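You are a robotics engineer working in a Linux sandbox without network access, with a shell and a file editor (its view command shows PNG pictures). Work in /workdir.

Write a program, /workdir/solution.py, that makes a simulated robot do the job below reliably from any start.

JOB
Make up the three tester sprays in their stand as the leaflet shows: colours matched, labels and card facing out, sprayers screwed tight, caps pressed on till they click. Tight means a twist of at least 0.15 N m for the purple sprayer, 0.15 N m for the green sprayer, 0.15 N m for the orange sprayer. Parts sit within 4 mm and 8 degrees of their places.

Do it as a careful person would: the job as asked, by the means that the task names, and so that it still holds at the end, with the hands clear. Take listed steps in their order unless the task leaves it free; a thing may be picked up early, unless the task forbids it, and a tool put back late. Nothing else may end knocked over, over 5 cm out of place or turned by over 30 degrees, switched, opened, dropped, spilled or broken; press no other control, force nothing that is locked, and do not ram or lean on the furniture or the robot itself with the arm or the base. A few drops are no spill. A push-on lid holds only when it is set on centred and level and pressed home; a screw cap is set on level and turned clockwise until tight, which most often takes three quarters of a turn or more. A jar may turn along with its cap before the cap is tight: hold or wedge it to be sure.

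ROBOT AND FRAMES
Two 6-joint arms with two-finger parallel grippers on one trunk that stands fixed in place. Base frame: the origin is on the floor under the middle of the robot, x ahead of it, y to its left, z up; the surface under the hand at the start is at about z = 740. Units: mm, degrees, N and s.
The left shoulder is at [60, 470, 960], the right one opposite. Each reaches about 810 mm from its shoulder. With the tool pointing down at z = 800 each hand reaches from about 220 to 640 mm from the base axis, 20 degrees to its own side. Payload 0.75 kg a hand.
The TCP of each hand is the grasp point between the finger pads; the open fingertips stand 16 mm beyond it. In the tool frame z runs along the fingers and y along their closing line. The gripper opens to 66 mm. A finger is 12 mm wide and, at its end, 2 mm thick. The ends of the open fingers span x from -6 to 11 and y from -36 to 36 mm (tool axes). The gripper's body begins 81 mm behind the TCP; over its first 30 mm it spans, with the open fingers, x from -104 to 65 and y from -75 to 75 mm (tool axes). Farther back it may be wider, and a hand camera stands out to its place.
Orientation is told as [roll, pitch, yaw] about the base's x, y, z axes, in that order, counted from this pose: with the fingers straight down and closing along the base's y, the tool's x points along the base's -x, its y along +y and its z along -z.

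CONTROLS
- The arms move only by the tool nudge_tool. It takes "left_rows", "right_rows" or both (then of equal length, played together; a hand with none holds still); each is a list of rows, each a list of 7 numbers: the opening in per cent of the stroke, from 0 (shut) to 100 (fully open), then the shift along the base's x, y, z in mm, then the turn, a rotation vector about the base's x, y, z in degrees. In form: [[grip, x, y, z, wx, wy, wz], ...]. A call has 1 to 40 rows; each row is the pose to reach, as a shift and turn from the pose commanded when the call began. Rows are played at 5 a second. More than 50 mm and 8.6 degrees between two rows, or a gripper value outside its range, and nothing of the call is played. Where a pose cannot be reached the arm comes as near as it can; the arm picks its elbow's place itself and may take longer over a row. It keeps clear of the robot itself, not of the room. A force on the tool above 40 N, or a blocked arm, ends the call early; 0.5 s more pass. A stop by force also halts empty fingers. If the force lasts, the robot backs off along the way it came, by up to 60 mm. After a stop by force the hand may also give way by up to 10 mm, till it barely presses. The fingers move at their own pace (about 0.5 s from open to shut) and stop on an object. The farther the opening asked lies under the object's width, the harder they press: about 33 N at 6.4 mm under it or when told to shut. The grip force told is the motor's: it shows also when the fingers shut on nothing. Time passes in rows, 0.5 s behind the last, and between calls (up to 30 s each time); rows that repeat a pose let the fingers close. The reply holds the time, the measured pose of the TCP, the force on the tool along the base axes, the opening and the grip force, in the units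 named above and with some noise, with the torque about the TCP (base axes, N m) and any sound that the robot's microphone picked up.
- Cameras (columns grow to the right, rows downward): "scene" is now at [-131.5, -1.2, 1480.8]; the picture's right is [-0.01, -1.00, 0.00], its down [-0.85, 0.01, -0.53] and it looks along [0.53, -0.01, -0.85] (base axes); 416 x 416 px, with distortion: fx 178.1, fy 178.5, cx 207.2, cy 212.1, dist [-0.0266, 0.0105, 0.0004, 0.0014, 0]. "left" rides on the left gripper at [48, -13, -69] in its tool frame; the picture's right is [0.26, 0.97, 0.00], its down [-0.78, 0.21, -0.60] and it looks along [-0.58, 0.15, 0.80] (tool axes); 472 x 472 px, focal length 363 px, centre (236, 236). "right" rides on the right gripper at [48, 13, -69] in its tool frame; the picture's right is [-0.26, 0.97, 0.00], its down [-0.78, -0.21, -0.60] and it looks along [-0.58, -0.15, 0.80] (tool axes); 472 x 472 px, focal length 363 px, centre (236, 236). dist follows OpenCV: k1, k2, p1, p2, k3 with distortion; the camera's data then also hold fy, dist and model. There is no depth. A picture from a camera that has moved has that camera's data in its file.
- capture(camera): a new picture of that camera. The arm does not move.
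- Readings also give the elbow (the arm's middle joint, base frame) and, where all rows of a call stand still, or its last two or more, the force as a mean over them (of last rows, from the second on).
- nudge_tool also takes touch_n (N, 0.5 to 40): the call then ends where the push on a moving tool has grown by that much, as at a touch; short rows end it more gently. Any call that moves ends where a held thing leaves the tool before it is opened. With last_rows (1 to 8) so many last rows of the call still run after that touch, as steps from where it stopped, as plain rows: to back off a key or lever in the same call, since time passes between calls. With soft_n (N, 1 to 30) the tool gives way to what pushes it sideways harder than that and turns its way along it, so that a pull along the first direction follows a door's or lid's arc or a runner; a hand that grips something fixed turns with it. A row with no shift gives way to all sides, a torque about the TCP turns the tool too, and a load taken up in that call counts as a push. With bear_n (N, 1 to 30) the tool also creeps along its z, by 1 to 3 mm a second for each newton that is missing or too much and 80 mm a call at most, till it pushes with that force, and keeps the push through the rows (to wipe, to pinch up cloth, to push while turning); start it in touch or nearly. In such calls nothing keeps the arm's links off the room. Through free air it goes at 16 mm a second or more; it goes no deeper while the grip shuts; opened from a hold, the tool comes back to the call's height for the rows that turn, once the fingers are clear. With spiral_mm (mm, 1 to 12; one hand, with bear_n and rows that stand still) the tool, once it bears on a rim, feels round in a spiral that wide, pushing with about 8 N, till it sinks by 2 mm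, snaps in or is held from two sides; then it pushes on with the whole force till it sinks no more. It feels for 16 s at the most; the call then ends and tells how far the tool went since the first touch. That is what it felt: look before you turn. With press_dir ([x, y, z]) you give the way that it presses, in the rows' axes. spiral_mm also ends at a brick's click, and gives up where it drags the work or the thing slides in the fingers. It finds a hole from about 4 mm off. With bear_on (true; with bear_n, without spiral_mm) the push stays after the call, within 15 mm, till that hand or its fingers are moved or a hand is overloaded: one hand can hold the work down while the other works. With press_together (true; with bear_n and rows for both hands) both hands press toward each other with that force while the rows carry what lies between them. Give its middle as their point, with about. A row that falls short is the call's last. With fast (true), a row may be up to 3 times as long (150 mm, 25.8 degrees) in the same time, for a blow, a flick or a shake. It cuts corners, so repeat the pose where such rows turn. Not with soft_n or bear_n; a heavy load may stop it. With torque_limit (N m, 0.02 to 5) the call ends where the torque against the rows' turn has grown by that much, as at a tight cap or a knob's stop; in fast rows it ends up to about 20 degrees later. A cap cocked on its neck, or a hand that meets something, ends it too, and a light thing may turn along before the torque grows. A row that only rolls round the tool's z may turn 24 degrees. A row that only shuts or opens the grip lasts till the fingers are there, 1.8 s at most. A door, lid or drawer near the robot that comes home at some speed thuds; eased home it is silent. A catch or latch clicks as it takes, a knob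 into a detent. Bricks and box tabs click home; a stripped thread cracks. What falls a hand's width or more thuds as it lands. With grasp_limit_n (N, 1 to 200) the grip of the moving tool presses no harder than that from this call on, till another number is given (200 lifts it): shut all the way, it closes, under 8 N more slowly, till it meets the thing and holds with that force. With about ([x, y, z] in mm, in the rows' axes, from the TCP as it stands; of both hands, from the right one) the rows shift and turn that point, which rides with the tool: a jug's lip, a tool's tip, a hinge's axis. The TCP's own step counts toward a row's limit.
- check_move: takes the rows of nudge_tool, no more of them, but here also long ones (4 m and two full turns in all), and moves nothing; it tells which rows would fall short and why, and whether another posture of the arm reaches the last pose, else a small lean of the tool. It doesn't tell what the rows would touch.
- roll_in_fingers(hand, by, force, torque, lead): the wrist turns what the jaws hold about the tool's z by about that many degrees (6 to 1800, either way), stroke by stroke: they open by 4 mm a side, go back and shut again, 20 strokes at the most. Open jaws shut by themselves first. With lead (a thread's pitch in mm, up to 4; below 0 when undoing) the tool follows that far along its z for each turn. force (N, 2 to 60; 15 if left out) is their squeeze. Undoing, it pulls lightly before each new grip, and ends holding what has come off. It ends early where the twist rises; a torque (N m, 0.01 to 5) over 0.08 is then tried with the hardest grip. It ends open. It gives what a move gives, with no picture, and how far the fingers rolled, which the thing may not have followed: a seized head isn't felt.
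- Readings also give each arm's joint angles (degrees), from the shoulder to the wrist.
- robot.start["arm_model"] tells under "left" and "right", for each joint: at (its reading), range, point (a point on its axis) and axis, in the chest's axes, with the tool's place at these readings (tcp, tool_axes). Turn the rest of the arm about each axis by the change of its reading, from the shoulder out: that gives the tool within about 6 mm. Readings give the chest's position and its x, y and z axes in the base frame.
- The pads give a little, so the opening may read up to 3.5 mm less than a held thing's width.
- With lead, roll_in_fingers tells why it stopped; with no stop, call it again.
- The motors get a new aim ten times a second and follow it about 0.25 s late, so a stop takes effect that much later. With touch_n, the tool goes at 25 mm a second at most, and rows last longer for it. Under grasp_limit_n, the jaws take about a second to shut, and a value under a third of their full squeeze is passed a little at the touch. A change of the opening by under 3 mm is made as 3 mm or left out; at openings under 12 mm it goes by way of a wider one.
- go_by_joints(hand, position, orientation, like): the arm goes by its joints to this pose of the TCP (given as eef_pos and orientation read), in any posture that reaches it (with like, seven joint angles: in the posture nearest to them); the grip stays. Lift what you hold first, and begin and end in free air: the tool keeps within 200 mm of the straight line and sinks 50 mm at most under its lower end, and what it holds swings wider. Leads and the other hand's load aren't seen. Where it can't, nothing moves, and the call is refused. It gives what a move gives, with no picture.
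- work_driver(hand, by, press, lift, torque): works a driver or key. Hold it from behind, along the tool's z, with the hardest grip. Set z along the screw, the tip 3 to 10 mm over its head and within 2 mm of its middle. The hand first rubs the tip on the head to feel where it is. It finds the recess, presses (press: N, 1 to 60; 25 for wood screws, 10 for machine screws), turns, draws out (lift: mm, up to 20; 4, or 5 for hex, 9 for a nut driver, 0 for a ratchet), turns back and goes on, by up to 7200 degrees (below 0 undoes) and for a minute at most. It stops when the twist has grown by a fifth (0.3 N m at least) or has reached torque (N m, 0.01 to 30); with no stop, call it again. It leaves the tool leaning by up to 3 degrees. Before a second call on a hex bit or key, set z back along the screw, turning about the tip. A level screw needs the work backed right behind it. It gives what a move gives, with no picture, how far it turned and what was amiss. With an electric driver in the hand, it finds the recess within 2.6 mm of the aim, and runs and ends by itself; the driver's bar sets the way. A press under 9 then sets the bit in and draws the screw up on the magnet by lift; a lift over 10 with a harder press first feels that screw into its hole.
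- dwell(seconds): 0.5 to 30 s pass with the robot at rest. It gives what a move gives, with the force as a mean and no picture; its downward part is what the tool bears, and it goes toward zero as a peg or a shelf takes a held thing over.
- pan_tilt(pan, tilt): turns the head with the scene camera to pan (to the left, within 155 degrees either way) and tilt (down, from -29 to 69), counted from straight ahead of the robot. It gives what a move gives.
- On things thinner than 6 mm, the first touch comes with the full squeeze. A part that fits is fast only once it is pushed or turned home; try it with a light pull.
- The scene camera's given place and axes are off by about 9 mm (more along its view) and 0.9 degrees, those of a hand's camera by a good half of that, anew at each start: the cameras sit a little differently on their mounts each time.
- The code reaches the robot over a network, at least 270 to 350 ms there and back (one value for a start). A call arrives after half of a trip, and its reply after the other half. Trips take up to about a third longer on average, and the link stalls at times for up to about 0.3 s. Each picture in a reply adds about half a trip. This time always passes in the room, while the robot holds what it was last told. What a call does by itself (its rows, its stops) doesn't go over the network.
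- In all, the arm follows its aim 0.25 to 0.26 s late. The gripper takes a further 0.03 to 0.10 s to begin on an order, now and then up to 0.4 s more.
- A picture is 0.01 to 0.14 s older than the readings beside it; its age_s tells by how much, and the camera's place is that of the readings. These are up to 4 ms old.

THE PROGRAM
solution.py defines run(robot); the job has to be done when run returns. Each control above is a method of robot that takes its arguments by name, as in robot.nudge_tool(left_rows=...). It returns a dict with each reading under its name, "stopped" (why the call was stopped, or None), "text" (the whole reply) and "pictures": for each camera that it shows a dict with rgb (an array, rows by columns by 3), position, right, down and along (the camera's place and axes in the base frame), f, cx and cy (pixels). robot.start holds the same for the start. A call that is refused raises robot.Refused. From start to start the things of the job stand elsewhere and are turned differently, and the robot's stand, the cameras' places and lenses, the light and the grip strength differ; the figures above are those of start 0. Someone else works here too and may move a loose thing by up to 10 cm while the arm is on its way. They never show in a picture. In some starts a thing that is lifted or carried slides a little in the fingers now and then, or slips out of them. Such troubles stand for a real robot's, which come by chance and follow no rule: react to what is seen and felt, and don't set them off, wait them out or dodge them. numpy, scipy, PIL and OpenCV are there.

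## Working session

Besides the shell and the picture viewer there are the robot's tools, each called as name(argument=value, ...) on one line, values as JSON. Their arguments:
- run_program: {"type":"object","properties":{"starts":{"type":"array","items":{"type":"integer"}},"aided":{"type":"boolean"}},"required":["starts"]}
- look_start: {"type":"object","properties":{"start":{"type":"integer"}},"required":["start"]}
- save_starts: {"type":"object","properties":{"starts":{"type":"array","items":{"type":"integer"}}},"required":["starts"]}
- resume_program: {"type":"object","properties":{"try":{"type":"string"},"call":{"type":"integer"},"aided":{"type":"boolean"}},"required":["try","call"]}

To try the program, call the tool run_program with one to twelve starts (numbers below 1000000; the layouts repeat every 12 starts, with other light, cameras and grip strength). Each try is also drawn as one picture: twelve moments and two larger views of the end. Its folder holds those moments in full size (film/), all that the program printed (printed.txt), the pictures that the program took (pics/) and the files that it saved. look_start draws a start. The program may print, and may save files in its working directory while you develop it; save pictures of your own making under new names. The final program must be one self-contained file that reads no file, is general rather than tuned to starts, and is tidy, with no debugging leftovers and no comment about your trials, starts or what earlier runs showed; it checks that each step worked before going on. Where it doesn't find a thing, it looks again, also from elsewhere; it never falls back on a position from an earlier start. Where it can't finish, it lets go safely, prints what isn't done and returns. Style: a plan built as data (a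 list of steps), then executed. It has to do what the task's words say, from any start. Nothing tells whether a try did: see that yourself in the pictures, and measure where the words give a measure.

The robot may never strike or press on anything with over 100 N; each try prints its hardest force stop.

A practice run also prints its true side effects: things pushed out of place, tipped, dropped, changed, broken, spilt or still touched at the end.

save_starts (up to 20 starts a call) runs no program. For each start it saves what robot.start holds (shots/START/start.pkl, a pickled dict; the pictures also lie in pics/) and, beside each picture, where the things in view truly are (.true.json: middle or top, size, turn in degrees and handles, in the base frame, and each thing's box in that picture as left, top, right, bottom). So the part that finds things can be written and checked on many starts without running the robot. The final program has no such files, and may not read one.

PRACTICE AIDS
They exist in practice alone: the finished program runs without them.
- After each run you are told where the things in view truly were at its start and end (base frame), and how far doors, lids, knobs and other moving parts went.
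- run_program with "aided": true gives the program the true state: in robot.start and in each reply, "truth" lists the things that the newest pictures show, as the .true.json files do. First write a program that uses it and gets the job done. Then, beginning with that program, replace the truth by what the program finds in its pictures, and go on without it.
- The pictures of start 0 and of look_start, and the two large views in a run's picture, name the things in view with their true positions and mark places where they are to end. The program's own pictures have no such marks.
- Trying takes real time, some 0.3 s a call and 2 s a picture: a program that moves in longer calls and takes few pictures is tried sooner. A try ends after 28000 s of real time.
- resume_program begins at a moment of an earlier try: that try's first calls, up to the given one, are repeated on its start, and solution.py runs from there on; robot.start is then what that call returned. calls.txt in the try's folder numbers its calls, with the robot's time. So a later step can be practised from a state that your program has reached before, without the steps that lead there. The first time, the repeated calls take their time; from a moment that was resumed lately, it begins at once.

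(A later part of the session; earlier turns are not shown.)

```bash
cd /workdir && cat runs/028_start141/out.txt | cut -c1-220 | head -120
```

```text
[64] card card merit=1.96
== 64 survey t=120
[64] route purple bottle cost=6.61 hand=left lean=30.00 to=[544.5   8.8 746. ]
[68] approach purple bottle score=0.70 latest=0.59 n=113 moved=[ 0.8  0.4 -0.7  0.4 -0.7 -0.9] TRUE mine-[-3.7 -3.5  1.2] tilt 0/0.5 yaw 33/31
[73] measure purple bottle k=0 score=0.80 moved=[-3.3 -0.2  1.5  1.5  0.1  2.3] shift=[0. 0. 0.] gap=21.40 TRUE mine-[-3.7 -3.6  1.6] tilt 0/0.2 yaw 30/28
   [75] DROPPED purple bottle row 16/25 at [456.4, 70.0, 913.2]
Setback: the left arm the held thing left the tool.
[77] lost purple bottle score=0.20 gap=0.00 TRUE mine-[  80.3 -101.4  101.9] tilt 90/14.7 yaw 62/-54
== 85 recovered t=191
[91] locate purple bottle score=0.07 TRUE mine-[  80.  -101.3   17. ] tilt 90/14.0 yaw 62/-57
[100] spotted bottle 
[109] locate bottle score=0.09
[109] spotted bottle 
[118] locate purple bottle score=0.69 TRUE mine-[-3.4 -4.1 -0.3] tilt 90/89.5 yaw 62/122
[118] route green bottle cost=12.38 hand=left lean=30.00 to=[370. -40. 740.] TRUE mine-[-4.3 -7.  -0. ] tilt 0/0.5 yaw 51/50
[123] approach green bottle score=0.78 latest=0.66 n=85 moved=[ 0.1 -0.   0.3 -0.2 -0.2  2.5] TRUE mine-[-4.4 -6.9  0.3] tilt 0/0.2 yaw 51/52
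[130] measure green bottle k=0 score=0.86 moved=[-1.3 -0.   1.1  0.6 -0.3  0.9] shift=[0. 0. 0.] gap=21.60 TRUE mine-[-3.3 -7.1 -0.8] tilt 1/0.3 yaw 52/51
[134] measure green bottle k=0 score=0.80 moved=[ 0.7 -0.7 -0.6  0.9  0.3  0.7] shift=[0. 0. 0.] gap=21.60 TRUE mine-[-5.7 -5.   1.3] tilt 1/0.6 yaw 1/-1
[140] measure green bottle k=0 score=0.80 moved=[-0.1  0.1  0.1 -0.  -0.   0.1] shift=[0. 0. 0.] gap=21.60 TRUE mine-[-6.2 -4.   0.4] tilt 1/0.2 yaw 2/-0
[143] down  height=-2.00 off=[-1.1  0.8  3.7] force=[0.1, 0.5, 3.8]
[144] down  height=-2.50 off=[-1.3  0.1  4.1] force=[-2.4, 3.3, 3.2]
[146] measure green bottle k=0 score=0.80 moved=[ 0.1 -0.1 -0.1  0.2  0.1  0.3] shift=[0. 0. 0.] gap=21.60 TRUE mine-[-5.7 -4.3  1.1] tilt 0/0.3 yaw 2/-0
[146] seated green bottle miss=[-0.9  0.6  1.1] TRUE mine-[-5.7 -4.3  1.1] tilt 0/0.3 yaw 2/-0
[151] put green bottle score=0.74 off=[-0.8  0.9  1. ] lean=0.63 TRUE mine-[-6.3 -4.2  1. ] tilt 0/0.6 yaw 2/0
[151] route green bottle cost=6.09 hand=right lean=20.00 to=[543.6 -66.2 746. ] TRUE mine-[-6.3 -4.2  1. ] tilt 0/0.6 yaw 2/0
[156] approach green bottle score=0.75 latest=0.64 n=127 moved=[ 0.4  0.6 -1.3  0.1 -0.3  2.2] TRUE mine-[-6.  -3.6 -0.3] tilt 0/0.4 yaw 2/2
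[161] measure green bottle k=0 score=0.76 moved=[-4.5  0.5  1.7  0.4 -0.3  2.2] shift=[0. 0. 0.] gap=21.10 TRUE mine-[-5.4 -4.1  0.4] tilt 1/0.9 yaw -1/-0
   [163] DROPPED green bottle row 9/23 at [440.2, -54.6, 951.8]
Setback: the right arm the held thing left the tool.
[165] lost green bottle score=0.23 gap=0.00 TRUE mine-[213.3 -88.6 140.2] tilt 90/7.3 yaw -121/-46
== 173 recovered t=417
[179] locate green bottle score=0.11 TRUE mine-[212.9 -87.8  10.6] tilt 90/6.3 yaw -121/-49
[189] spotted bottle 
[198] locate bottle score=0.12
[198] spotted bottle 
[202] route orange bottle cost=8.08 hand=right lean=0.00 to=[ 542.8 -141.2  746. ] TRUE mine-[-5.3 -3.5  1.3] tilt 0/0.6 yaw 127/125
[209] approach orange bottle score=0.76 latest=0.25 n=104 moved=[ 1.1  0.5 -1.2 -0.1 -0.6  4.3] TRUE mine-[-4.6 -2.9  0.1] tilt 0/0.1 yaw 127/129
[215] measure orange bottle k=0 score=0.70 moved=[-0.9 -0.2  0.6  0.2 -0.4 -1.7] shift=[0. 0. 0.] gap=40.30 TRUE mine-[-4.1 -3.1  0.3] tilt 0/0.3 yaw 127/131
   [217] DROPPED orange bottle row 19/25 at [495.9, -82.5, 892.9]
Setback: the right arm the held thing left the tool.
[219] lost orange bottle score=0.16 gap=0.00 TRUE mine-[-53.5 -38.6  95.5] tilt 105/4.9 yaw 32/-149
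== 228 recovered t=578
[235] locate orange bottle score=0.11 TRUE mine-[-51.1 -37.9 -16.8] tilt 105/9.1 yaw 32/-130
[246] route purple bottle cost=9.12 hand=left lean=50.00 to=[544.5   8.8 746. ] TRUE mine-[-3.4 -4.1 -0.3] tilt 90/89.5 yaw 62/122
[251] approach purple bottle score=0.67 latest=0.67 n=136 moved=[-1.4 -0.4  1.9  1.2 -0.5  0.3] TRUE mine-[-4.8 -4.7  1.7] tilt 90/89.4 yaw 62/25
[257] measure purple bottle k=0 score=0.77 moved=[ 0.7 -0.4  0.4  0.4 -0.2  0.3] shift=[0. 0. 0.] gap=40.10 TRUE mine-[-3.5 -3.8  1.4] tilt 90/89.8 yaw 62/56
[262] measure purple bottle k=0 score=0.82 moved=[ 0.2 -0.1 -0.2 -0.2  0.1  0.1] shift=[-0.1 -0.4  0.6] gap=40.10 TRUE mine-[-5.3 -6.8  1.2] tilt 0/0.4 yaw -90/-91
[268] measure purple bottle k=0 score=0.81 moved=[-0.  -0.1  0.  -0.2  0.   0.2] shift=[ 0.  -0.5  0.3] gap=40.10 TRUE mine-[-5.8 -6.5  0.6] tilt 0/0.1 yaw -90/-91
[273] down  height=20.00 off=[-0.8  0.2 -0.7] force=[0.8, -0.8, 0.8]
[274] down  height=14.00 off=[-0.4 -0.2 -0.2] force=[-2.4, 3.2, 1.3]
[275] down  height=5.75 off=[ 0.1 -0.6  1.3] force=[-3.1, 4.3, 2.0]
[276] down  height=-2.50 off=[-0.  -1.   2.7] force=[-3.4, 3.5, 5.6]
[278] measure purple bottle k=0 score=0.83 moved=[ 0.   0.1  0.1 -0.1  0.   0. ] shift=[-0.  -0.4  0. ] gap=39.80 TRUE mine-[-6.1 -6.5  0.9] tilt 0/0.3 yaw -89/-91
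[278] seated purple bottle miss=[ 0.6 -0.9  0.8] TRUE mine-[-6.1 -6.5  0.9] tilt 0/0.3 yaw -89/-91
[283] put purple bottle score=0.84 off=[-0.8  0.3  1.1] lean=0.22 TRUE mine-[-6.2 -5.9  1.1] tilt 0/0.2 yaw -92/-93
== 283 place bottle 0 t=709
[295] route bottle cost=12.91 hand=left lean=90.00 to=[367.5 -30.3 761. ]
[300] approach bottle score=0.14 latest=0.05 n=40 moved=[-2.  -3.3 -0.1  0.4 -1.   0.1]
Setback: the bottle is not as it was.
== 308 recovered t=783
[314] locate bottle score=0.15
[324] spotted bottle 
[330] locate green bottle score=0.76 TRUE mine-[-5.1 -2.1  0.2] tilt 90/90.0 yaw -121/-33
[418] spotted bottle 
[424] locate bottle score=0.14
[436] spotted bottle 
[442] locate bottle score=0.22
[464] spotted bottle 
[471] locate bottle score=0.32
[539] spotted bottle 
[547] locate bottle score=0.29
[547] spotted bottle 
[555] locate bottle score=0.19
[567] spotted bottle 
[575] locate bottle score=0.16
[586] spotted bottle 
[592] locate bottle score=0.21
[592] spotted bottle 
[601] locate bottle score=0.13
[621] spotted bottle 
[633] route bottle cost=inf hand=left lean=170.00 to=[562.4 347.2 761. ]
[633] last resort bottle cost=inf hand=None
Setback: there is no way to move the bottle.
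== 641 recovered t=1902
Setback: there is no way to look at the bottle.
== 653 recovered t=1930
[661] route bottle cost=inf hand=left lean=170.00 to=[562.4 347.2 761. ]
[661] last resort bottle cost=inf hand=None
Setback: there is no way to move the bottle.
== 669 recovered t=1972
Setback: there is no way to look at the bottle.
== 681 recovered t=2000
[689] route bottle cost=inf hand=left lean=170.00 to=[562.4 347.2 761. ]
[689] last resort bottle cost=inf hand=None
Setback: there is no way to move the bottle.
== 697 recovered t=2042
Setback: there is no way to look at the bottle.
== 709 recovered t=2069
[717] route bottle cost=inf hand=left lean=170.00 to=[562.4 347.2 761. ]
[717] last resort bottle cost=inf hand=None
Setback: there is no way to move the bottle.
== 725 recovered t=2111
```

```bash
cd /workdir && sed -n 1,420p solution.py
```

```text
"""Makes up the three tester sprays in their stand.

Units are mm and degrees, in the base frame. Poses are 4 x 4 matrices.
"""
import collections
import contextlib
import copy
import functools
import itertools

import cv2
import numpy as np
from scipy import ndimage
from scipy.linalg import block_diag
from scipy.spatial import ConvexHull
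from scipy.spatial.transform import Rotation

TABLE = 740.0
HANDS = ("left", "right")
COLOURS = ("purple", "green", "orange")
UP = np.array([0.0, 0.0, 1.0])


class Trouble(Exception):
    """A step did not work out."""


# ---------------------------------------------------------------- geometry

def turn_about(axis, angle):
    """Rotation matrices about base axis 0, 1 or 2, one for each angle."""
    angle = np.radians(angle)
    i, j = (axis + 1) % 3, (axis + 2) % 3
    R = np.zeros(np.shape(angle) + (3, 3))
    R[..., axis, axis] = 1
    R[..., i, i] = R[..., j, j] = np.cos(angle)
    R[..., j, i] = np.sin(angle)
    R[..., i, j] = -R[..., j, i]
    return R


def rx(angle):
    return turn_about(0, angle)


def ry(angle):
    return turn_about(1, angle)


def rz(angle):
    return turn_about(2, angle)


def rot(vector):
    return Rotation.from_rotvec(vector, degrees=True).as_matrix()


def rotvec(R):
    return Rotation.from_matrix(R).as_rotvec(degrees=True)


def pose(p=(0, 0, 0), R=np.eye(3)):
    T = np.zeros(np.broadcast_shapes(np.shape(p)[:-1], np.shape(R)[:-2]) + (4, 4))
    T[..., :3, :3], T[..., :3, 3], T[..., 3, 3] = R, p, 1
    return T


def inv(T):
    return np.linalg.inv(T)


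def carry(T, points):
    return np.asarray(points, float) @ np.swapaxes(T[..., :3, :3], -1, -2) + (
        T[..., None, :3, 3] if T.ndim > 2 else T[:3, 3])


def shifted(T, by):
    return pose(by) @ T


def nudged(T, twist):
    """T shifted, and turned about its own origin, along the outer axes."""
    return pose(T[:3, 3] + twist[:3], rot(twist[3:]) @ T[:3, :3])


def offset(T, origin):
    """The twist that nudges origin into T."""
    turn = T[..., :3, :3] @ np.swapaxes(origin[..., :3, :3], -1, -2)
    return np.concatenate([T[..., :3, 3] - origin[..., :3, 3], rotvec(turn)], -1)


def norm(v):
    return np.linalg.norm(v, axis=-1)


def unit(v):
    return np.asarray(v, float) / np.maximum(norm(v), 1e-9)[..., None]


def angle(a, b):
    return np.degrees(np.arccos(np.clip(np.sum(unit(a) * unit(b), -1), -1, 1)))


def heading(v):
    return np.degrees(np.arctan2(v[..., 1], v[..., 0]))


def wrap(a):
    return (a + 180) % 360 - 180


def along(axis):
    """The least rotation that takes z to this axis."""
    return rz(heading(axis)) @ ry(angle(axis, UP)) @ rz(-heading(axis))


# -------------------------------------------------------------- kinematics

SHOULDER = {"left": np.array([60.0, 470, 960]), "right": np.array([60.0, -470, 960])}
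SIDE = {"left": -1, "right": 1}
UPPER_ARM, CRANK, FOREARM, HAND = 305.85, 11.23, 300.0, 199.75
JOINT_LOW = np.array([-150.0, -90, 21, -165, 10, -170])
JOINT_HIGH = np.array([150.0, 71.5, 165, 165, 121, 170])
BENT = 30.0    # the least elbow angle at which the arm follows its aim well
MOUNT = {h: pose([47.82, 12.75 * s, -69.65], rz(14.83 * s) @ ry(-36.62) @ rz(90)) for h, s in SIDE.items()}


def links(hand, q):
    """Elbow, wrist and tool pose at the joint angles q."""
    waist, shoulder, elbow, roll, pitch, spin = np.moveaxis(np.asarray(q, float), -1, 0)
    e = SHOULDER[hand] + (rz(waist) @ ry(shoulder + CRANK))[..., 2] * UPPER_ARM
    forearm = rz(waist) @ ry(shoulder + elbow)
    w = e + forearm[..., 2] * FOREARM
    R = forearm @ rz(roll) @ ry(pitch) @ rz(spin)
    return e, w, pose(w + R[..., 2] * HAND, R)


def forward(hand, q):
    return links(hand, q)[2]


def inverse(hand, T):
    """Joint angles for tool poses; out of reach, the elbow comes out straight."""
    w = T[..., :3, 3] - T[..., :3, 2] * HAND - SHOULDER[hand]
    d = norm(w)
    u, v = (np.degrees(np.arccos(np.clip((a * a + d * d - b * b) / (2 * a * d), -1, 1)))
            for a, b in ((UPPER_ARM, FOREARM), (FOREARM, UPPER_ARM)))
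    waist, shoulder, elbow = heading(w), angle(w, UP) - u - CRANK, u + v + CRANK
    M = np.swapaxes(rz(waist) @ ry(shoulder + elbow), -1, -2) @ T[..., :3, :3]
    spin = np.degrees(np.arctan2(M[..., 2, 1], -M[..., 2, 0]))
    return np.stack([waist, shoulder, elbow, heading(M[..., 2]), angle(M[..., 2], UP), spin], -1)


def leeway(q):
    """Degrees left to the nearest joint limit."""
    return np.minimum(q - JOINT_LOW, JOINT_HIGH - q).min(-1)


def jacobian(hand, q, rider=np.eye(4)):
    """The twist of a frame that rides on the tool, for one degree of each joint."""
    return offset(forward(hand, q + 0.01 * np.eye(6)) @ rider, forward(hand, q) @ rider).T / 0.01


def aim_camera(hand, eye, target, spin):
    """The tool pose whose camera looks from eye at target."""
    ahead = unit(np.subtract(target, eye))
    out = rz(heading(np.subtract(eye, SHOULDER[hand])) + spin)[:, 0]
    down = unit(out - ahead * (out @ ahead))
    return pose(eye, np.transpose([np.cross(down, ahead), down, ahead])) @ inv(MOUNT[hand])


# ------------------------------------------------------------------ shapes

GREY, RED = 3, 4    # picture channels after those of the three colours


class Shape:
    """Convex solids, and the edges that a picture shows of them."""
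    FACES = 20

    def __init__(self):
        self.planes = np.zeros((0, self.FACES, 4))
        self.blocks = np.zeros((0, 7))    # middle, half sizes, radius of the upright corners
        self.edges = np.zeros((0, 7))     # point, direction, channel
        self.limbs = []                   # x, y, radius, lower z, upper z, channel

    def solid(self, corners, radius=0.0):
        planes = np.unique(ConvexHull(corners).equations.round(4), axis=0)
        self.planes = np.r_[self.planes, [np.resize(planes, (self.FACES, 4))]]
        low, high = np.min(corners, 0), np.max(corners, 0)
        self.blocks = np.r_[self.blocks, [[*(high + low) / 2, *(high - low) / 2, radius]]]

    def line(self, a, b, channel=GREY, pitch=5):
        a, b = np.array(a, float), np.array(b, float)
        n = max(2, round(norm(b - a) / pitch))
        points = a + (b - a) * np.linspace(0.5 / n, 1 - 0.5 / n, n)[:, None]
        self.edges = np.r_[self.edges, np.c_[points, np.tile([*unit(b - a), channel], (n, 1))]]

    def loop(self, corners, channel=GREY):
        for a, b in zip(corners, np.roll(corners, 1, axis=0)):
            self.line(a, b, channel)

    def frame(self, xs, ys, z):
        self.loop([(xs[0], ys[0], z), (xs[1], ys[0], z), (xs[1], ys[1], z), (xs[0], ys[1], z)])

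    def patch(self, x, ys, zs, channel):
        self.loop([(x, ys[0], zs[0]), (x, ys[1], zs[0]), (x, ys[1], zs[1]), (x, ys[0], zs[1])], channel)

    def ring(self, radius, z, channel=GREY, at=(0, 0), n=28):
        R = rz(np.arange(n) * 360 / n)
        self.edges = np.r_[self.edges, np.c_[R[..., 0] * radius + [*at, z], R[..., 1], np.full(n, channel)]]

    def box(self, xs, ys, zs, top=True, sides=True):
        self.solid(list(itertools.product(xs, ys, zs)))
        if top:
            self.frame(xs, ys, zs[1])
        for corner in itertools.product(xs, ys) if sides else ():
            self.line((*corner, zs[0]), (*corner, zs[1]))

    def cylinder(self, radius, zs, channel=GREY, rims=(0, 1)):
        around = rz(np.arange(16) * 22.5)[..., 0] * radius
        self.solid(np.concatenate([around + z * UP for z in zs]), radius)
        self.limbs.append((0, 0, radius, *zs, channel))
        for k in rims:
            self.ring(radius, zs[k], channel)

    def outline(self, eye):
        """The edges with the limbs of the round sides, as seen from eye."""
        edges = [self.edges]
        for x, y, radius, low, high, channel in self.limbs:
            to_eye = eye - [x, y, 0]
            swing = np.degrees(np.arccos(min(1, radius / max(norm(to_eye[:2]), 1e-6))))
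            n = max(3, round((high - low) / 3))
            for side in (-swing, swing):
                edge = np.tile([*(rz(heading(to_eye) + side)[:, 0] * radius + [x, y, 0]), 0, 0, 1, channel], (n, 1))
                edge[:, 2] = np.linspace(low, high, n + 2)[1:-1]
                edges.append(edge)
        return np.concatenate(edges)

    def hides(self, points, eye, grow=-0.25):
        """Which of the points the solids hide from eye."""
        ray, middles = eye - points, self.blocks[:, :3]
        share = np.clip(np.einsum("nsi,ni->ns", middles - points[:, None], ray) / norm(ray)[:, None] ** 2, 0, 1)
        passing = norm(points[:, None] + share[..., None] * ray[:, None] - middles)
        n, s = np.nonzero(passing < norm(self.blocks[:, 3:6]) + max(grow, 0))
        planes = self.planes[s]
        start = np.einsum("kfi,ki->kf", planes[..., :3], points[n]) + planes[..., 3] - grow
        slope = np.einsum("kfi,ki->kf", planes[..., :3], ray[n]) + 1e-9
        enter = np.where(slope < 0, -start / slope, 0).max(1, initial=0)
        leave = np.where(slope > 0, -start / slope, 1).min(1, initial=1)
        hidden = np.zeros(len(points), bool)
        hidden[n[enter < leave]] = True
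        return hidden

    def distance(self, points):
        """How far the points are from the solids; below zero inside."""
        nearest = np.full(len(points), np.inf)
        for block in self.blocks:
            x, y, z = (abs(points - block[:3]) - block[3:6] + [block[6], block[6], 0]).T
            flat = np.hypot(np.maximum(x, 0), np.maximum(y, 0)) + np.minimum(np.maximum(x, y), 0) - block[6]
            apart = np.hypot(np.maximum(flat, 0), np.maximum(z, 0)) + np.minimum(np.maximum(flat, z), 0)
            nearest = np.minimum(nearest, apart)
        return nearest

    def bounds(self):
        return (self.blocks[:, :3] - self.blocks[:, 3:6]).min(0), (self.blocks[:, :3] + self.blocks[:, 3:6]).max(0)

    def waist(self):
        """The middle height of a round shape's coloured part."""
        painted = [limb[3:5] for limb in self.limbs if limb[5] != GREY]
        return (np.min(painted) + np.max(painted)) / 2


def finger_shape(side):
    """A finger in the tool frame, with its inner tip at y = 0."""
    shape, mirror = Shape(), np.array([1, side, 1])
    shape.solid(mirror * [(-1.2, 0, 15.4), (8.6, 0, 15.4), (-1.2, 2, 15.4), (8.6, 2, 15.4), (-24.6, 6.5, -50),
                          (21.8, 6.5, -50), (-24.6, 30.6, -50), (21.8, 30.6, -50)])
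    shape.solid(mirror * np.array(list(itertools.product((-30, 28), (6, 31), (-75, -41)))))
    for a, b in (((0, 0, 15.4), (7.4, 0, 15.4)), ((-1.2, 0, 15.4), (-13.86, 3.5, -20)),
                 ((8.56, 2, 15.4), (15.72, 17.47, -20))):
        shape.line(mirror * a, mirror * b, pitch=2)
    return shape


def palm_shape():
    shape = Shape()
    for extent in (((-26, 19), (-80, 80), (-105, -77)), ((-115, -20), (-25, 25), (-134, -80)),
                   ((28, 70), (-29, 29), (-100, -65)), ((-42, 42), (-55, 55), (-240, -100))):
        shape.box(*extent, False, False)
    return shape


def limb_shape():
    shape = Shape()
    shape.cylinder(42, (-30, 330), rims=())
    return shape


FINGER, PALM, LIMB = {side: finger_shape(side) for side in (-1, 1)}, palm_shape(), limb_shape()
POCKET_YS, POCKET_FLOOR, POCKET_TOP = (75.0, 0.0, -75.0), 6.0, 30.0
SLOT_X, SLOT_FLOOR, SLOT_TOP = 51.2, 83.0, 102.0
FOOT_FLOOR = 5.0
NECK_TOP, FLANGE, COLLAR_TOP = 92.0, 36.0, 23.8


def stand_shape(colours):
    """Its origin is on the table under the middle pocket, and it faces -x."""
    shape = Shape()
    shape.box((-36.2, 61.8), (-115.1, 115.1), (0, 3.6), sides=False)
    for side in (-1, 1):
        shape.box((0, 24), (side * 115, side * 137.1), (0, 3), False, False)
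        shape.ring(4.8, 5.4, at=(11.9, side * 127.1), n=12)
    for y, colour in zip(POCKET_YS, colours):
        for wall in ((23.5, 27), (-27, -23.5)):
            shape.box(wall, (y - 27, y + 27), (0, POCKET_TOP), False, False)
            shape.box((-27, 27), np.add(wall, y), (0, POCKET_TOP), False, False)
        for half in (23.5, 27):
            shape.frame((-half, half), (y - half, y + half), POCKET_TOP)
        shape.patch(-27.3, (y - 23.4, y + 23.4), (8.4, 25.8), colour)
    shape.box((45, 57.2), (-59.7, 59.7), (0, 83))
    shape.box((46.3, 56), (-55.5, 55.5), (83, SLOT_TOP))
    shape.frame((48.8, 53.5), (-53, 53), SLOT_TOP)
    return shape


def foot_shape():
    shape = Shape()
    shape.box((-14.4, 14.4), (-58.4, 58.4), (0, 2.8), sides=False)
    shape.box((-4.8, 4.8), (-55.6, 55.6), (2.8, 24))
    return shape


def rack_shape(half_width, height, bore):
    shape = Shape()
    shape.box((-84.8, 84.8), (-half_width, half_width), (0, height))
    for x in (-60, 0, 60):
        shape.ring(bore, height, at=(x, 0), n=16)
    return shape


def card_shape():
    shape = Shape()
    shape.box((-0.5, 0.5), (-50, 50), (0, 55), False, False)
    shape.patch(-0.6, (-49.9, 49.9), (27.8, 54), RED)
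    shape.patch(0.6, (-50, 50), (0, 55), GREY)
    for a, b in itertools.pairwise([(-50, 27), (-50, 0), (50, 0), (50, 27)]):
        shape.line((-0.6, *a), (-0.6, *b))
    return shape


def bottle_shape(colour):
    """Its label faces -x and follows the round corners."""
    shape, flat, corner = Shape(), 12.3, 8.7
    middles = [rz(a) @ [flat, flat, 0] for a in (0, 90, 180, 270)]
    shape.solid([m + rz(90 * k + a)[:, 0] * corner + z * UP
                 for k, m in enumerate(middles) for a in (0, 30, 60, 90) for z in (0, 70)], corner)
    shape.limbs += [(*m[:2], corner, 6, 64, GREY) for m in middles]
    shape.cylinder(11.3, (76, NECK_TOP), rims=(1,))
    shape.ring(8.5, NECK_TOP)
    if colour is not None:
        bend = [(-19.9, 17.1), (-21.3, 13), (-21.3, -13), (-19.9, -17.1)]
        shape.loop([(*xy, 26.3) for xy in bend] + [(*xy, 63.6) for xy in bend[::-1]], colour)
    return shape


def cartridge_shape(colour):
    shape = Shape()
    shape.cylinder(7.6, (3, FLANGE), colour, rims=(0,))
    shape.cylinder(10.55, (FLANGE, 44), colour)
    shape.cylinder(5.7, (0, 3), colour, rims=(0,))
    return shape


def sprayer_shape(colour):
    """Its origin is in the collar's open end."""
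    shape = Shape()
    shape.cylinder(15.5, (0, COLLAR_TOP), colour)
    shape.cylinder(9.65, (COLLAR_TOP, 30), rims=(1,))
    shape.cylinder(7, (30, 43.4), rims=(1,))
    shape.cylinder(2.0, (-57, 0), rims=())
    return shape


def cap_shape(colour):
    """Its origin is in the open end."""
    shape = Shape()
    shape.cylinder(13.0, (0, 25), colour)
    return shape


SHAPES = {("foot", None): foot_shape(), ("low rack", None): rack_shape(18, 22, 8.3), ("card", None): card_shape(),
          ("high rack", None): rack_shape(22, 60, 4), ("stand", None): stand_shape((0, 1, 2)),
          ("bottle", None): bottle_shape(None)}
SHAPES.update({(kind, colour): make(colour) for colour in range(3) for kind, make in (
    ("bottle", bottle_shape), ("cartridge", cartridge_shape), ("sprayer", sprayer_shape), ("cap", cap_shape))})


# ---------------------------------------------------------------- pictures

class View:
    """A picture of a hand camera, with the pose that the arm read for it."""

    def __init__(self, hand, picture, gap):
        self.hand, self.gap, self.rgb = hand, gap, picture["rgb"]
        self.f, self.centre = picture["f"], np.array([picture["cx"], picture["cy"]]) - 0.5
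        axes = np.transpose([picture["right"], picture["down"], picture["along"]])
        self.T = pose(picture["position"], Rotation.from_matrix(axes).as_matrix())
        self.tool = self.T @ inv(MOUNT[hand])
        self.q = inverse(hand, self.tool)
        self.channels, self.hues, self.tints, self.bold = split_colours(self.rgb)
        self.other_arm = []

    @property
    def eye(self):
        return self.T[:3, 3]

    def project(self, points):
```

```bash
cd /workdir && cat src/i_plan.py src/g_bench.py
```

```text
# --------------------------------------------------------------------- job

# Each step is done for all parts of its kind. One with no outcome only prepares, and may fail.
Step = collections.namedtuple("Step", "action kind outcome")
PLAN = [
    Step("make_room", "sprayer", None),
    Step("make_room", "cartridge", None),
    Step("make_room", "cap", None),
    Step("place", "bottle", "in its pocket with the label out"),
    Step("place", "cartridge", "in its bottle"),
    Step("screw", "sprayer", "screwed tight"),
    Step("click", "cap", "pressed on"),
    Step("place", "card", "in its slot"),
    Step("inspect", "bottle", "seen in its place at the end"),
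    Step("inspect", "cap", "seen in its place at the end"),
    Step("inspect", "card", "seen in its place at the end")]
ATTEMPTS = 5
PATIENCE = 5000    # seconds after which a failed step is no longer repeated


class Job(Handling):
    """The actions of the plan. Each may be repeated, and raises Trouble unless it has worked."""

    def __init__(self, robot):
        super().__init__(robot)
        self.troubles = (Trouble, robot.Refused, ArithmeticError, LookupError, ValueError, cv2.error)
        self.mounted, self.clicked = {}, set()

    def loose(self):
        return [b for b in self.bodies if b.kind in FITTINGS and not self.at_home(b) and b not in self.mounted.values()]

    def find(self, kind, colour):
        """The part, after a new look at all whose places are in doubt."""
        while self.doubted:
            self.locate(next(iter(self.doubted)))
        twins = [b for b in self.bodies if b.kind == "bottle" and self.get(b.kind, b.colour) is not b]
        for bottle in twins + [self.get(b.kind, b.colour) for b in twins]:
            bottle.colour, bottle.shape = None, SHAPES["bottle", None]
        for _ in range(5):
            if self.get(kind, colour) is not None:
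                return self.get(kind, colour)
            if kind == "bottle" and self.get(kind) is not None:
                self.identify(self.get(kind))
            else:
                self.search(kind, colour)
        raise Trouble(f"the {Body(kind, colour, pose())} cannot be made out")

    def identify(self, bottle):
        """Looks for the bottle's label on each face; where none shows, moves it into the open."""
        for face in sorted(np.r_[bottle.T[:3, :2].T, -bottle.T[:3, :2].T], key=lambda face: -face[0]):
            if read_label(self.looks(bottle, 1, face), bottle, self.bodies):
                note("identified", bottle)
                return
        self.hop(bottle, None)

    def hop(self, part, goal, depth=0):
        """Moves the part to the goal, or to a rest on the way there; or else moves what hinders that."""
        leg = self.planner.route(part, goal)
        note("route", part, cost=leg.cost, hand=leg.hand, lean=angle(leg.first[:3, 2], -UP), to=leg.place[:3, 3])
        if leg.cost < np.inf:
            self.take(part, leg)
            if self.can_put(leg.place, leg.place @ leg.last):
                self.put(leg.place, leg.place @ leg.last, leg.place is goal)
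            else:
                note("regrasp", part)
                self.set_aside()
            return
        ends = np.array([part.middle] + ([] if goal is None else [goal[:3, 3]]))
        others = sorted((b for b in self.loose() if b is not part and b.kind != "card"),
                        key=lambda b: norm(b.middle - ends).min())
        for count in range(1, min(len(others), 3) + 1) if depth < 2 else ():
            if self.planner.without(others[:count]).route(part, goal).cost < np.inf:
                self.hop(others[count - 1], None, depth + 1)
                return
        leg = self.planner.last_resort(part) if part.kind in TOPMOST else leg
        note("last resort", part, cost=leg.cost, hand=leg.hand)
        if leg.cost == np.inf:
            self.doubted.add(part)
            raise Trouble(f"there is no way to move the {part}")
        self.take(part, leg)
        self.set_aside()

    def make_room(self, kind, colour):
        """Moves a part into the open if it lies in the stand, or would be hard to reach once that is filled."""
        filling = [Body(k, c, pose()) for k in ("bottle", "sprayer") for c in range(3)]
        filling = [body.at(self.home(body)) for body in filling]
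        for _ in range(3):
            part = self.find(kind, colour)
            earlier = [b for b in self.bodies if b.kind in list(FITTINGS)[:list(FITTINGS).index(kind)]]
            later = self.planner.without(earlier).beside(filling).grasp_costs(part, part.T, [part]).min()
            unfilled = self.planner.without(earlier).grasp_costs(part, part.T, [part]).min()
            room = self.planner.without(self.bodies).beside(filling).room(shifted(part.T, 10 * UP), part_balls(part))
            if room > 6 and later <= min(unfilled + 4, 10):
                return
            self.hop(part, None)

    def place(self, kind, colour):
        for _ in range(7):
            part = self.find(kind, colour)
            if not self.at_home(self.holder(part)):
                raise Trouble(f"what is to hold the {part} is not in its place")
            if self.at_home(part):
                self.seated.add(part)
                return part
            self.hop(part, self.goal(part))
        raise Trouble(f"the {part} does not get to its place")

    def screw(self, kind, colour):
        if colour in self.mounted:
            self.gauge(self.mounted[colour])
        else:
            self.mounted[colour] = self.place(kind, colour)
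        sprayer = self.mounted[colour]
        try:
            if angle(sprayer.axis, UP) > 4:
                self.straighten(sprayer)
            self.tighten(sprayer)
        finally:
            self.doubted.discard(sprayer)
        if not self.gauge(sprayer):
            raise Trouble(f"the {sprayer} is not upright and screwed down")

    def click(self, kind, colour):
        cap = self.place(kind, colour)
        self.press(cap)
        if self.snaps() <= len(self.clicked):
            raise Trouble(f"the {cap} did not click")
        self.clicked.add(colour)
        self.doubted.discard(cap)

    def inspect(self, kind, colour):
        part = self.place(kind, colour) if kind == "card" else self.find(kind, colour)
        score = self.refit(part, self.looks(part, 2, -self.stand.T[:3, 0]), (2, 2, 2, 2, 2, 4), 0.5)
        note("inspect", part, score=score, off=offset(part.T, self.home(part)))
        if score < 0.3 or not sits_at(part, self.home(part)):
            self.doubted.add(part)
            raise Trouble(f"the {part} is not in its place")

    def recover(self):
        """Puts down what is held, and takes both arms out of the way."""
        busy = [arm for arm in self.arms.values() if self.planner is not None and not arm.parked]
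        for arm in busy:
            self.planner.mishaps.append(arm.T)
        for way in (self.set_aside, self.set_aside, self.set_aside, self.set_down):
            with contextlib.suppress(*self.troubles):
                if self.hold is not None:
                    way()
        for arm in busy:
            with contextlib.suppress(*self.troubles):
                if not arm.parked:
                    self.let_go(None, arm)
        for arm in self.arms.values():
            with contextlib.suppress(*self.troubles):
                if self.planner is not None:
                    self.park(arm)
                arm.reset(PARKED)
                arm.jaws(OPEN)

    def attempt(self, action, *arguments):
        """Tries an action once, and tells whether it worked."""
        try:
            getattr(self, action)(*arguments)
            snap(" ".join(map(str, (action, *arguments))))
            return True
        except self.troubles as trouble:
            print(f"Setback: {trouble}.")
            if not isinstance(trouble, Trouble): traceback.print_exc(file=__import__("sys").stdout)
            self.recover()
            snap("recovered")
            return False

    def carry_out(self, step, colours):
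        """Does a step for the parts of these colours, and returns those for which it has not worked."""
        for _ in range(ATTEMPTS if step.outcome else 2):
            colours = [colour for colour in colours if not self.attempt(step.action, step.kind, colour)]
            if max(arm.clock for arm in self.arms.values()) > PATIENCE:
                break
        return colours

    def work(self, plan):
        """Carries out the plan up to the first step that cannot be done, and returns what is not done."""
        if self.planner is None and not any(self.attempt("survey") for _ in range(3)):
            return ["the bench could not be made out"]
        undone = []
        for step in plan:
            colours = [None] if step.kind == "card" else [0, 1, 2]
            if not undone:
                colours = self.carry_out(step, colours)
            if step.outcome:
                undone += [f"the {Body(step.kind, colour, pose())} is not {step.outcome}" for colour in colours]
        for arm in self.arms.values():
            self.attempt("park", arm)
        return undone


def run(robot):
    undone = Job(robot).work(PLAN)
    print("Not done: " + "; ".join(undone) + "." if undone else "The three testers are made up.")


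# ----------------------------------------------------------------- looking

TOUR = {
    "left": [(-51, 14, 82, 1, 106, -4), (-29, 22, 78, 38, 76, 39), (-37, 34, 58, 35, 70, 66), (-13, 14, 85, 11, 60, 90),
             (2, 0, 109, -8, 56, 142), (-50, -4, 115, 41, 51, 124), (-68, 28, 71, 35, 63, 146), (-56, 35, 62, 40, 58, 134),
             (-49, 50, 35, 37, 67, 145), (-38, 29, 66, 34, 69, 148), (-51, -10, 117, 8, 80, 39), (-52, 30, 63, -4, 78, -16),
             (-41, 31, 56, -1, 77, -4), (-32, 41, 48, 8, 59, -55), (-31, 28, 66, 20, 68, -111), (-34, 38, 61, -35, 61, -119)],
    "right": [(43, -13, 124, -14, 83, 8), (23, 37, 56, -35, 105, -81), (41, 29, 69, -31, 61, -154), (63, 37, 56, -44, 93, -108),
              (63, 30, 70, -7, 109, 2), (44, 33, 58, -17, 83, 7), (12, 29, 66, 37, 72, 95), (30, 48, 45, 30, 52, 141),
              (5, 40, 52, 25, 64, 159), (-8, 42, 48, 36, 66, 143), (-15, 26, 73, 26, 61, 133), (19, 1, 112, 35, 56, 110),
              (1, -5, 115, 28, 69, 77), (-5, 20, 83, 6, 101, -13)]}


class Bench:
    """What the robot knows of the bench, and how it finds that out."""

    def __init__(self, robot):
        self.calibration, self.bodies, self.doubted, self.seated = Calibration(), [], set(), set()
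        self.arms = {hand: Arm(robot, hand, self.calibration) for hand in HANDS}
        self.planner = self.stand = self.pockets = None
        self.searches = collections.Counter()

    def get(self, kind, colour=None):
        return next((b for b in self.bodies if (b.kind, b.colour) == (kind, colour)), None)

    def besides(self, part):
        return [b for b in self.bodies if b is not part]

    def other(self, arm):
        return self.arms[HANDS[arm.hand == HANDS[0]]]

    def go(self, arm, q, part=None, grasp=None):
        """Takes an arm, and the part that it holds, to these joint angles."""
        balls, other = hand_balls(max(arm.gap, arm.opening)), self.other(arm)
        if part is not None:
            held = part_balls(part)
            balls = np.r_[balls, np.c_[carry(inv(grasp), held[:, :3]), held[:, 3]]]
        path, clear = self.planner.beside(other.bodies(other.q)).way(arm.hand, arm.q, q, balls, [part])
        if not clear and q is not PARKED:
            raise Trouble(f"the {arm.hand} arm has no clear way")
        arm.follow(path)

    def park(self, arm):
        if not arm.parked:
            self.go(arm, PARKED)

    def travel(self, arm, q, part=None, grasp=None):
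        """Goes there once the other arm is out of the way."""
        self.park(self.other(arm))
        self.go(arm, q, part, grasp)

    def look(self, arm):
        view, other = arm.look(), self.other(arm)
        view.other_arm = other.bodies(other.q)
        return view

    def tour(self):
        """Pictures of the whole bench."""
        views = []
        for arm in self.arms.values():
            for q in [*np.array(TOUR[arm.hand], float), PARKED]:
                if self.planner is None:
                    arm.follow([q])
                else:
                    self.travel(arm, q)
                views += [arm.look()] if q is not PARKED else []
        return views

    def survey(self):
        """Calibrates the cameras and finds the things."""
        self.bodies.clear()
        for arm in self.arms.values():
            arm.reset(PARKED)
        views = self.tour()
        self.calibration.take_in(views)
        cloud = self.calibration.from_features()
        place = outline_places(views, SHAPES["stand", None], [POCKET_TOP], np.arange(-30, 31, 3.0))[0][1]
        self.stand = Body("stand", None, place)
        fit(self.stand, views, [], (4, 4, 4, 0.5, 0.5, 3))
        yaw = heading(self.stand.T[:3, 0])
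        self.stand.T = pose([*self.stand.p[:2], TABLE], rz(yaw))
        self.calibration.from_edges(self.stand, [], (10, 7, 5, 3, 2, 2))
        self.bodies.append(self.stand)
        for kind, level in (("high rack", 60), ("low rack", 22)):
            rack, score = find_fixture(views, kind, level, yaw + np.array([-4, 0, 4]), self.bodies)
            self.bodies += [rack] * int(score > 0.5)
        merit, foot, card = find_card(views, self.bodies)
        note("card", card, merit=merit)
        self.bodies += [foot, card] * int(merit > 1.45)
        self.pockets = read_pockets(views, self.stand, self.bodies)
        self.stand.shape = stand_shape(self.pockets)
        bottles = [bottle for score, bottle in find_bottles(views, self.bodies, standing_bottles(views))[:3] if score > 0.35]
        self.bodies += bottles
        for bottle in bottles:
            self.refit(bottle, views, (1, 1, 0.7, 0.3, 0.3, 8), 0)
        for colour in range(3):
            self.bodies += [part for merit, part in guess_round_parts(views, colour, ROUND, self.bodies) if merit > 1.2]
        clutter = Clutter(views, carry(self.calibration.trunk(), cloud), self.bodies)
        self.planner = Planner(self.calibration, self.bodies, clutter)
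        self.calibration.take_in([])

    def looks(self, part, count, facing=None, far=NEAR):
        """Pictures of a part from several sides."""
        views, points = [], carry(part.T, part.shape.edges[::4, :3])
        for _ in range(count):
            hand, q = self.planner.viewpoint(part, points, self.arms, [v.eye for v in views], facing, far)
            self.travel(self.arms[hand], q)
            if self.arms[hand].opening < OPEN:
                self.arms[hand].jaws(OPEN)
            views.append(self.arms[hand].look())
        return views

    def refit(self, part, views, spread, play):
        """Corrects a part's pose by new pictures, and tells how well it agrees with them."""
        believed = part.T
        score = fit(part, views, self.bodies, spread, WIDE, play)
        for shift in np.r_[np.eye(3), -np.eye(3), np.outer([-2, -3, -4.5], UP)] * 2 * spread[:3] if score < 0.55 else ():
            other = part.at(shifted(believed, shift))
            better = fit(other, views, self.besides(part), spread, WIDE, play)
            if better > score + 0.06:
                score, part.T = better, other.T
        if part.kind == "bottle" and score > 0.25 and read_label(views, part, self.bodies):
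            score = fit(part, views, self.bodies, spread, WIDE[2:], play)
        if part.kind == "cap" and score > 0.3 and part.p[2] < TABLE + 90 and looks_reversed(views, part, self.bodies):
            part.T = end_for_end(part).T
        if part.kind == "cartridge" and part.axis[2] < 0.9:
            turned = end_for_end(part)
            if fit(turned, views, self.besides(part), spread, WIDE, play) > score + 0.05:
                part.T = turned.T
        return score

    def confirm(self, part):
        """Measures a part in new pictures, and strikes it from the known ones unless they show it. Returns the pictures."""
        self.doubted.discard(part)
        self.seated.discard(part)
        self.bodies[:] = self.besides(part) + [part]
        views = self.looks(part, 3)
        score = self.refit(part, views, (3, 3, 3, 4, 4, 6), 0.5)
        note("locate", part, score=score)
        if score < 0.36:
            self.bodies.remove(part)
        return views

    def spot(self, kind, colour, views):
        """Adds such a part to the known ones if the views show it anywhere and a closer look bears that out."""
        if kind == "bottle":
            places = standing_bottles(views) + lying_bottles(views, self.bodies)
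            guesses = [bottle for score, bottle in find_bottles(views, self.bodies, places)
                       if score > 0.25 and self.planner.clutter.distance(bottle.core[None]) > 0]
        elif kind == "card":
            merit, foot, card = find_card(views, self.besides(self.get("foot")))
            guesses = [card] * int(merit > 1.45)
            if guesses:
                self.bodies[:] = self.besides(self.get("foot")) + [foot]
        else:
            guesses = [part for merit, part in guess_round_parts(views, colour, (kind,), self.bodies) if merit > 1.1]
        for part in guesses[:3]:
            note("spotted", part)
            with contextlib.suppress(Trouble):
                self.confirm(part)
            if part in self.bodies:
                return True
        return False

    def search(self, kind, colour):
        """Looks for a part on the whole bench, then closely round each thing that may hide it, then patch by patch."""
        self.searches[kind, colour] += 1
        hiders = [b for b in self.bodies if b.kind in ("stand", "high rack", "low rack", "foot")]
        patches = [Body("bottle", None, pose([x, y, TABLE])) for x in (720, 290, 500) for y in range(290, -600, -210)]
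        sights = [self.tour] + [functools.partial(self.looks, place, 5) for place in hiders] + [
            functools.partial(self.looks, place, 4, far=FAR) for place in patches]
        for sight in sights if self.searches[kind, colour] <= 2 else ():
            with contextlib.suppress(Trouble), self.planner.keeping_high():
                if self.spot(kind, colour, sight()):
                    self.searches[kind, colour] = 0
                    return
        raise Trouble(f"the {Body(kind, colour, pose())} is nowhere to be seen")

    def locate(self, part):
        """Looks where a part was last, and then round that place."""
        below = part.at(pose([*part.p[:2], TABLE]))
        with self.planner.keeping_high():
            views = self.confirm(part)
            if part not in self.bodies:
                self.spot(part.kind, part.colour, views + self.looks(below, 4, far=FAR))
```

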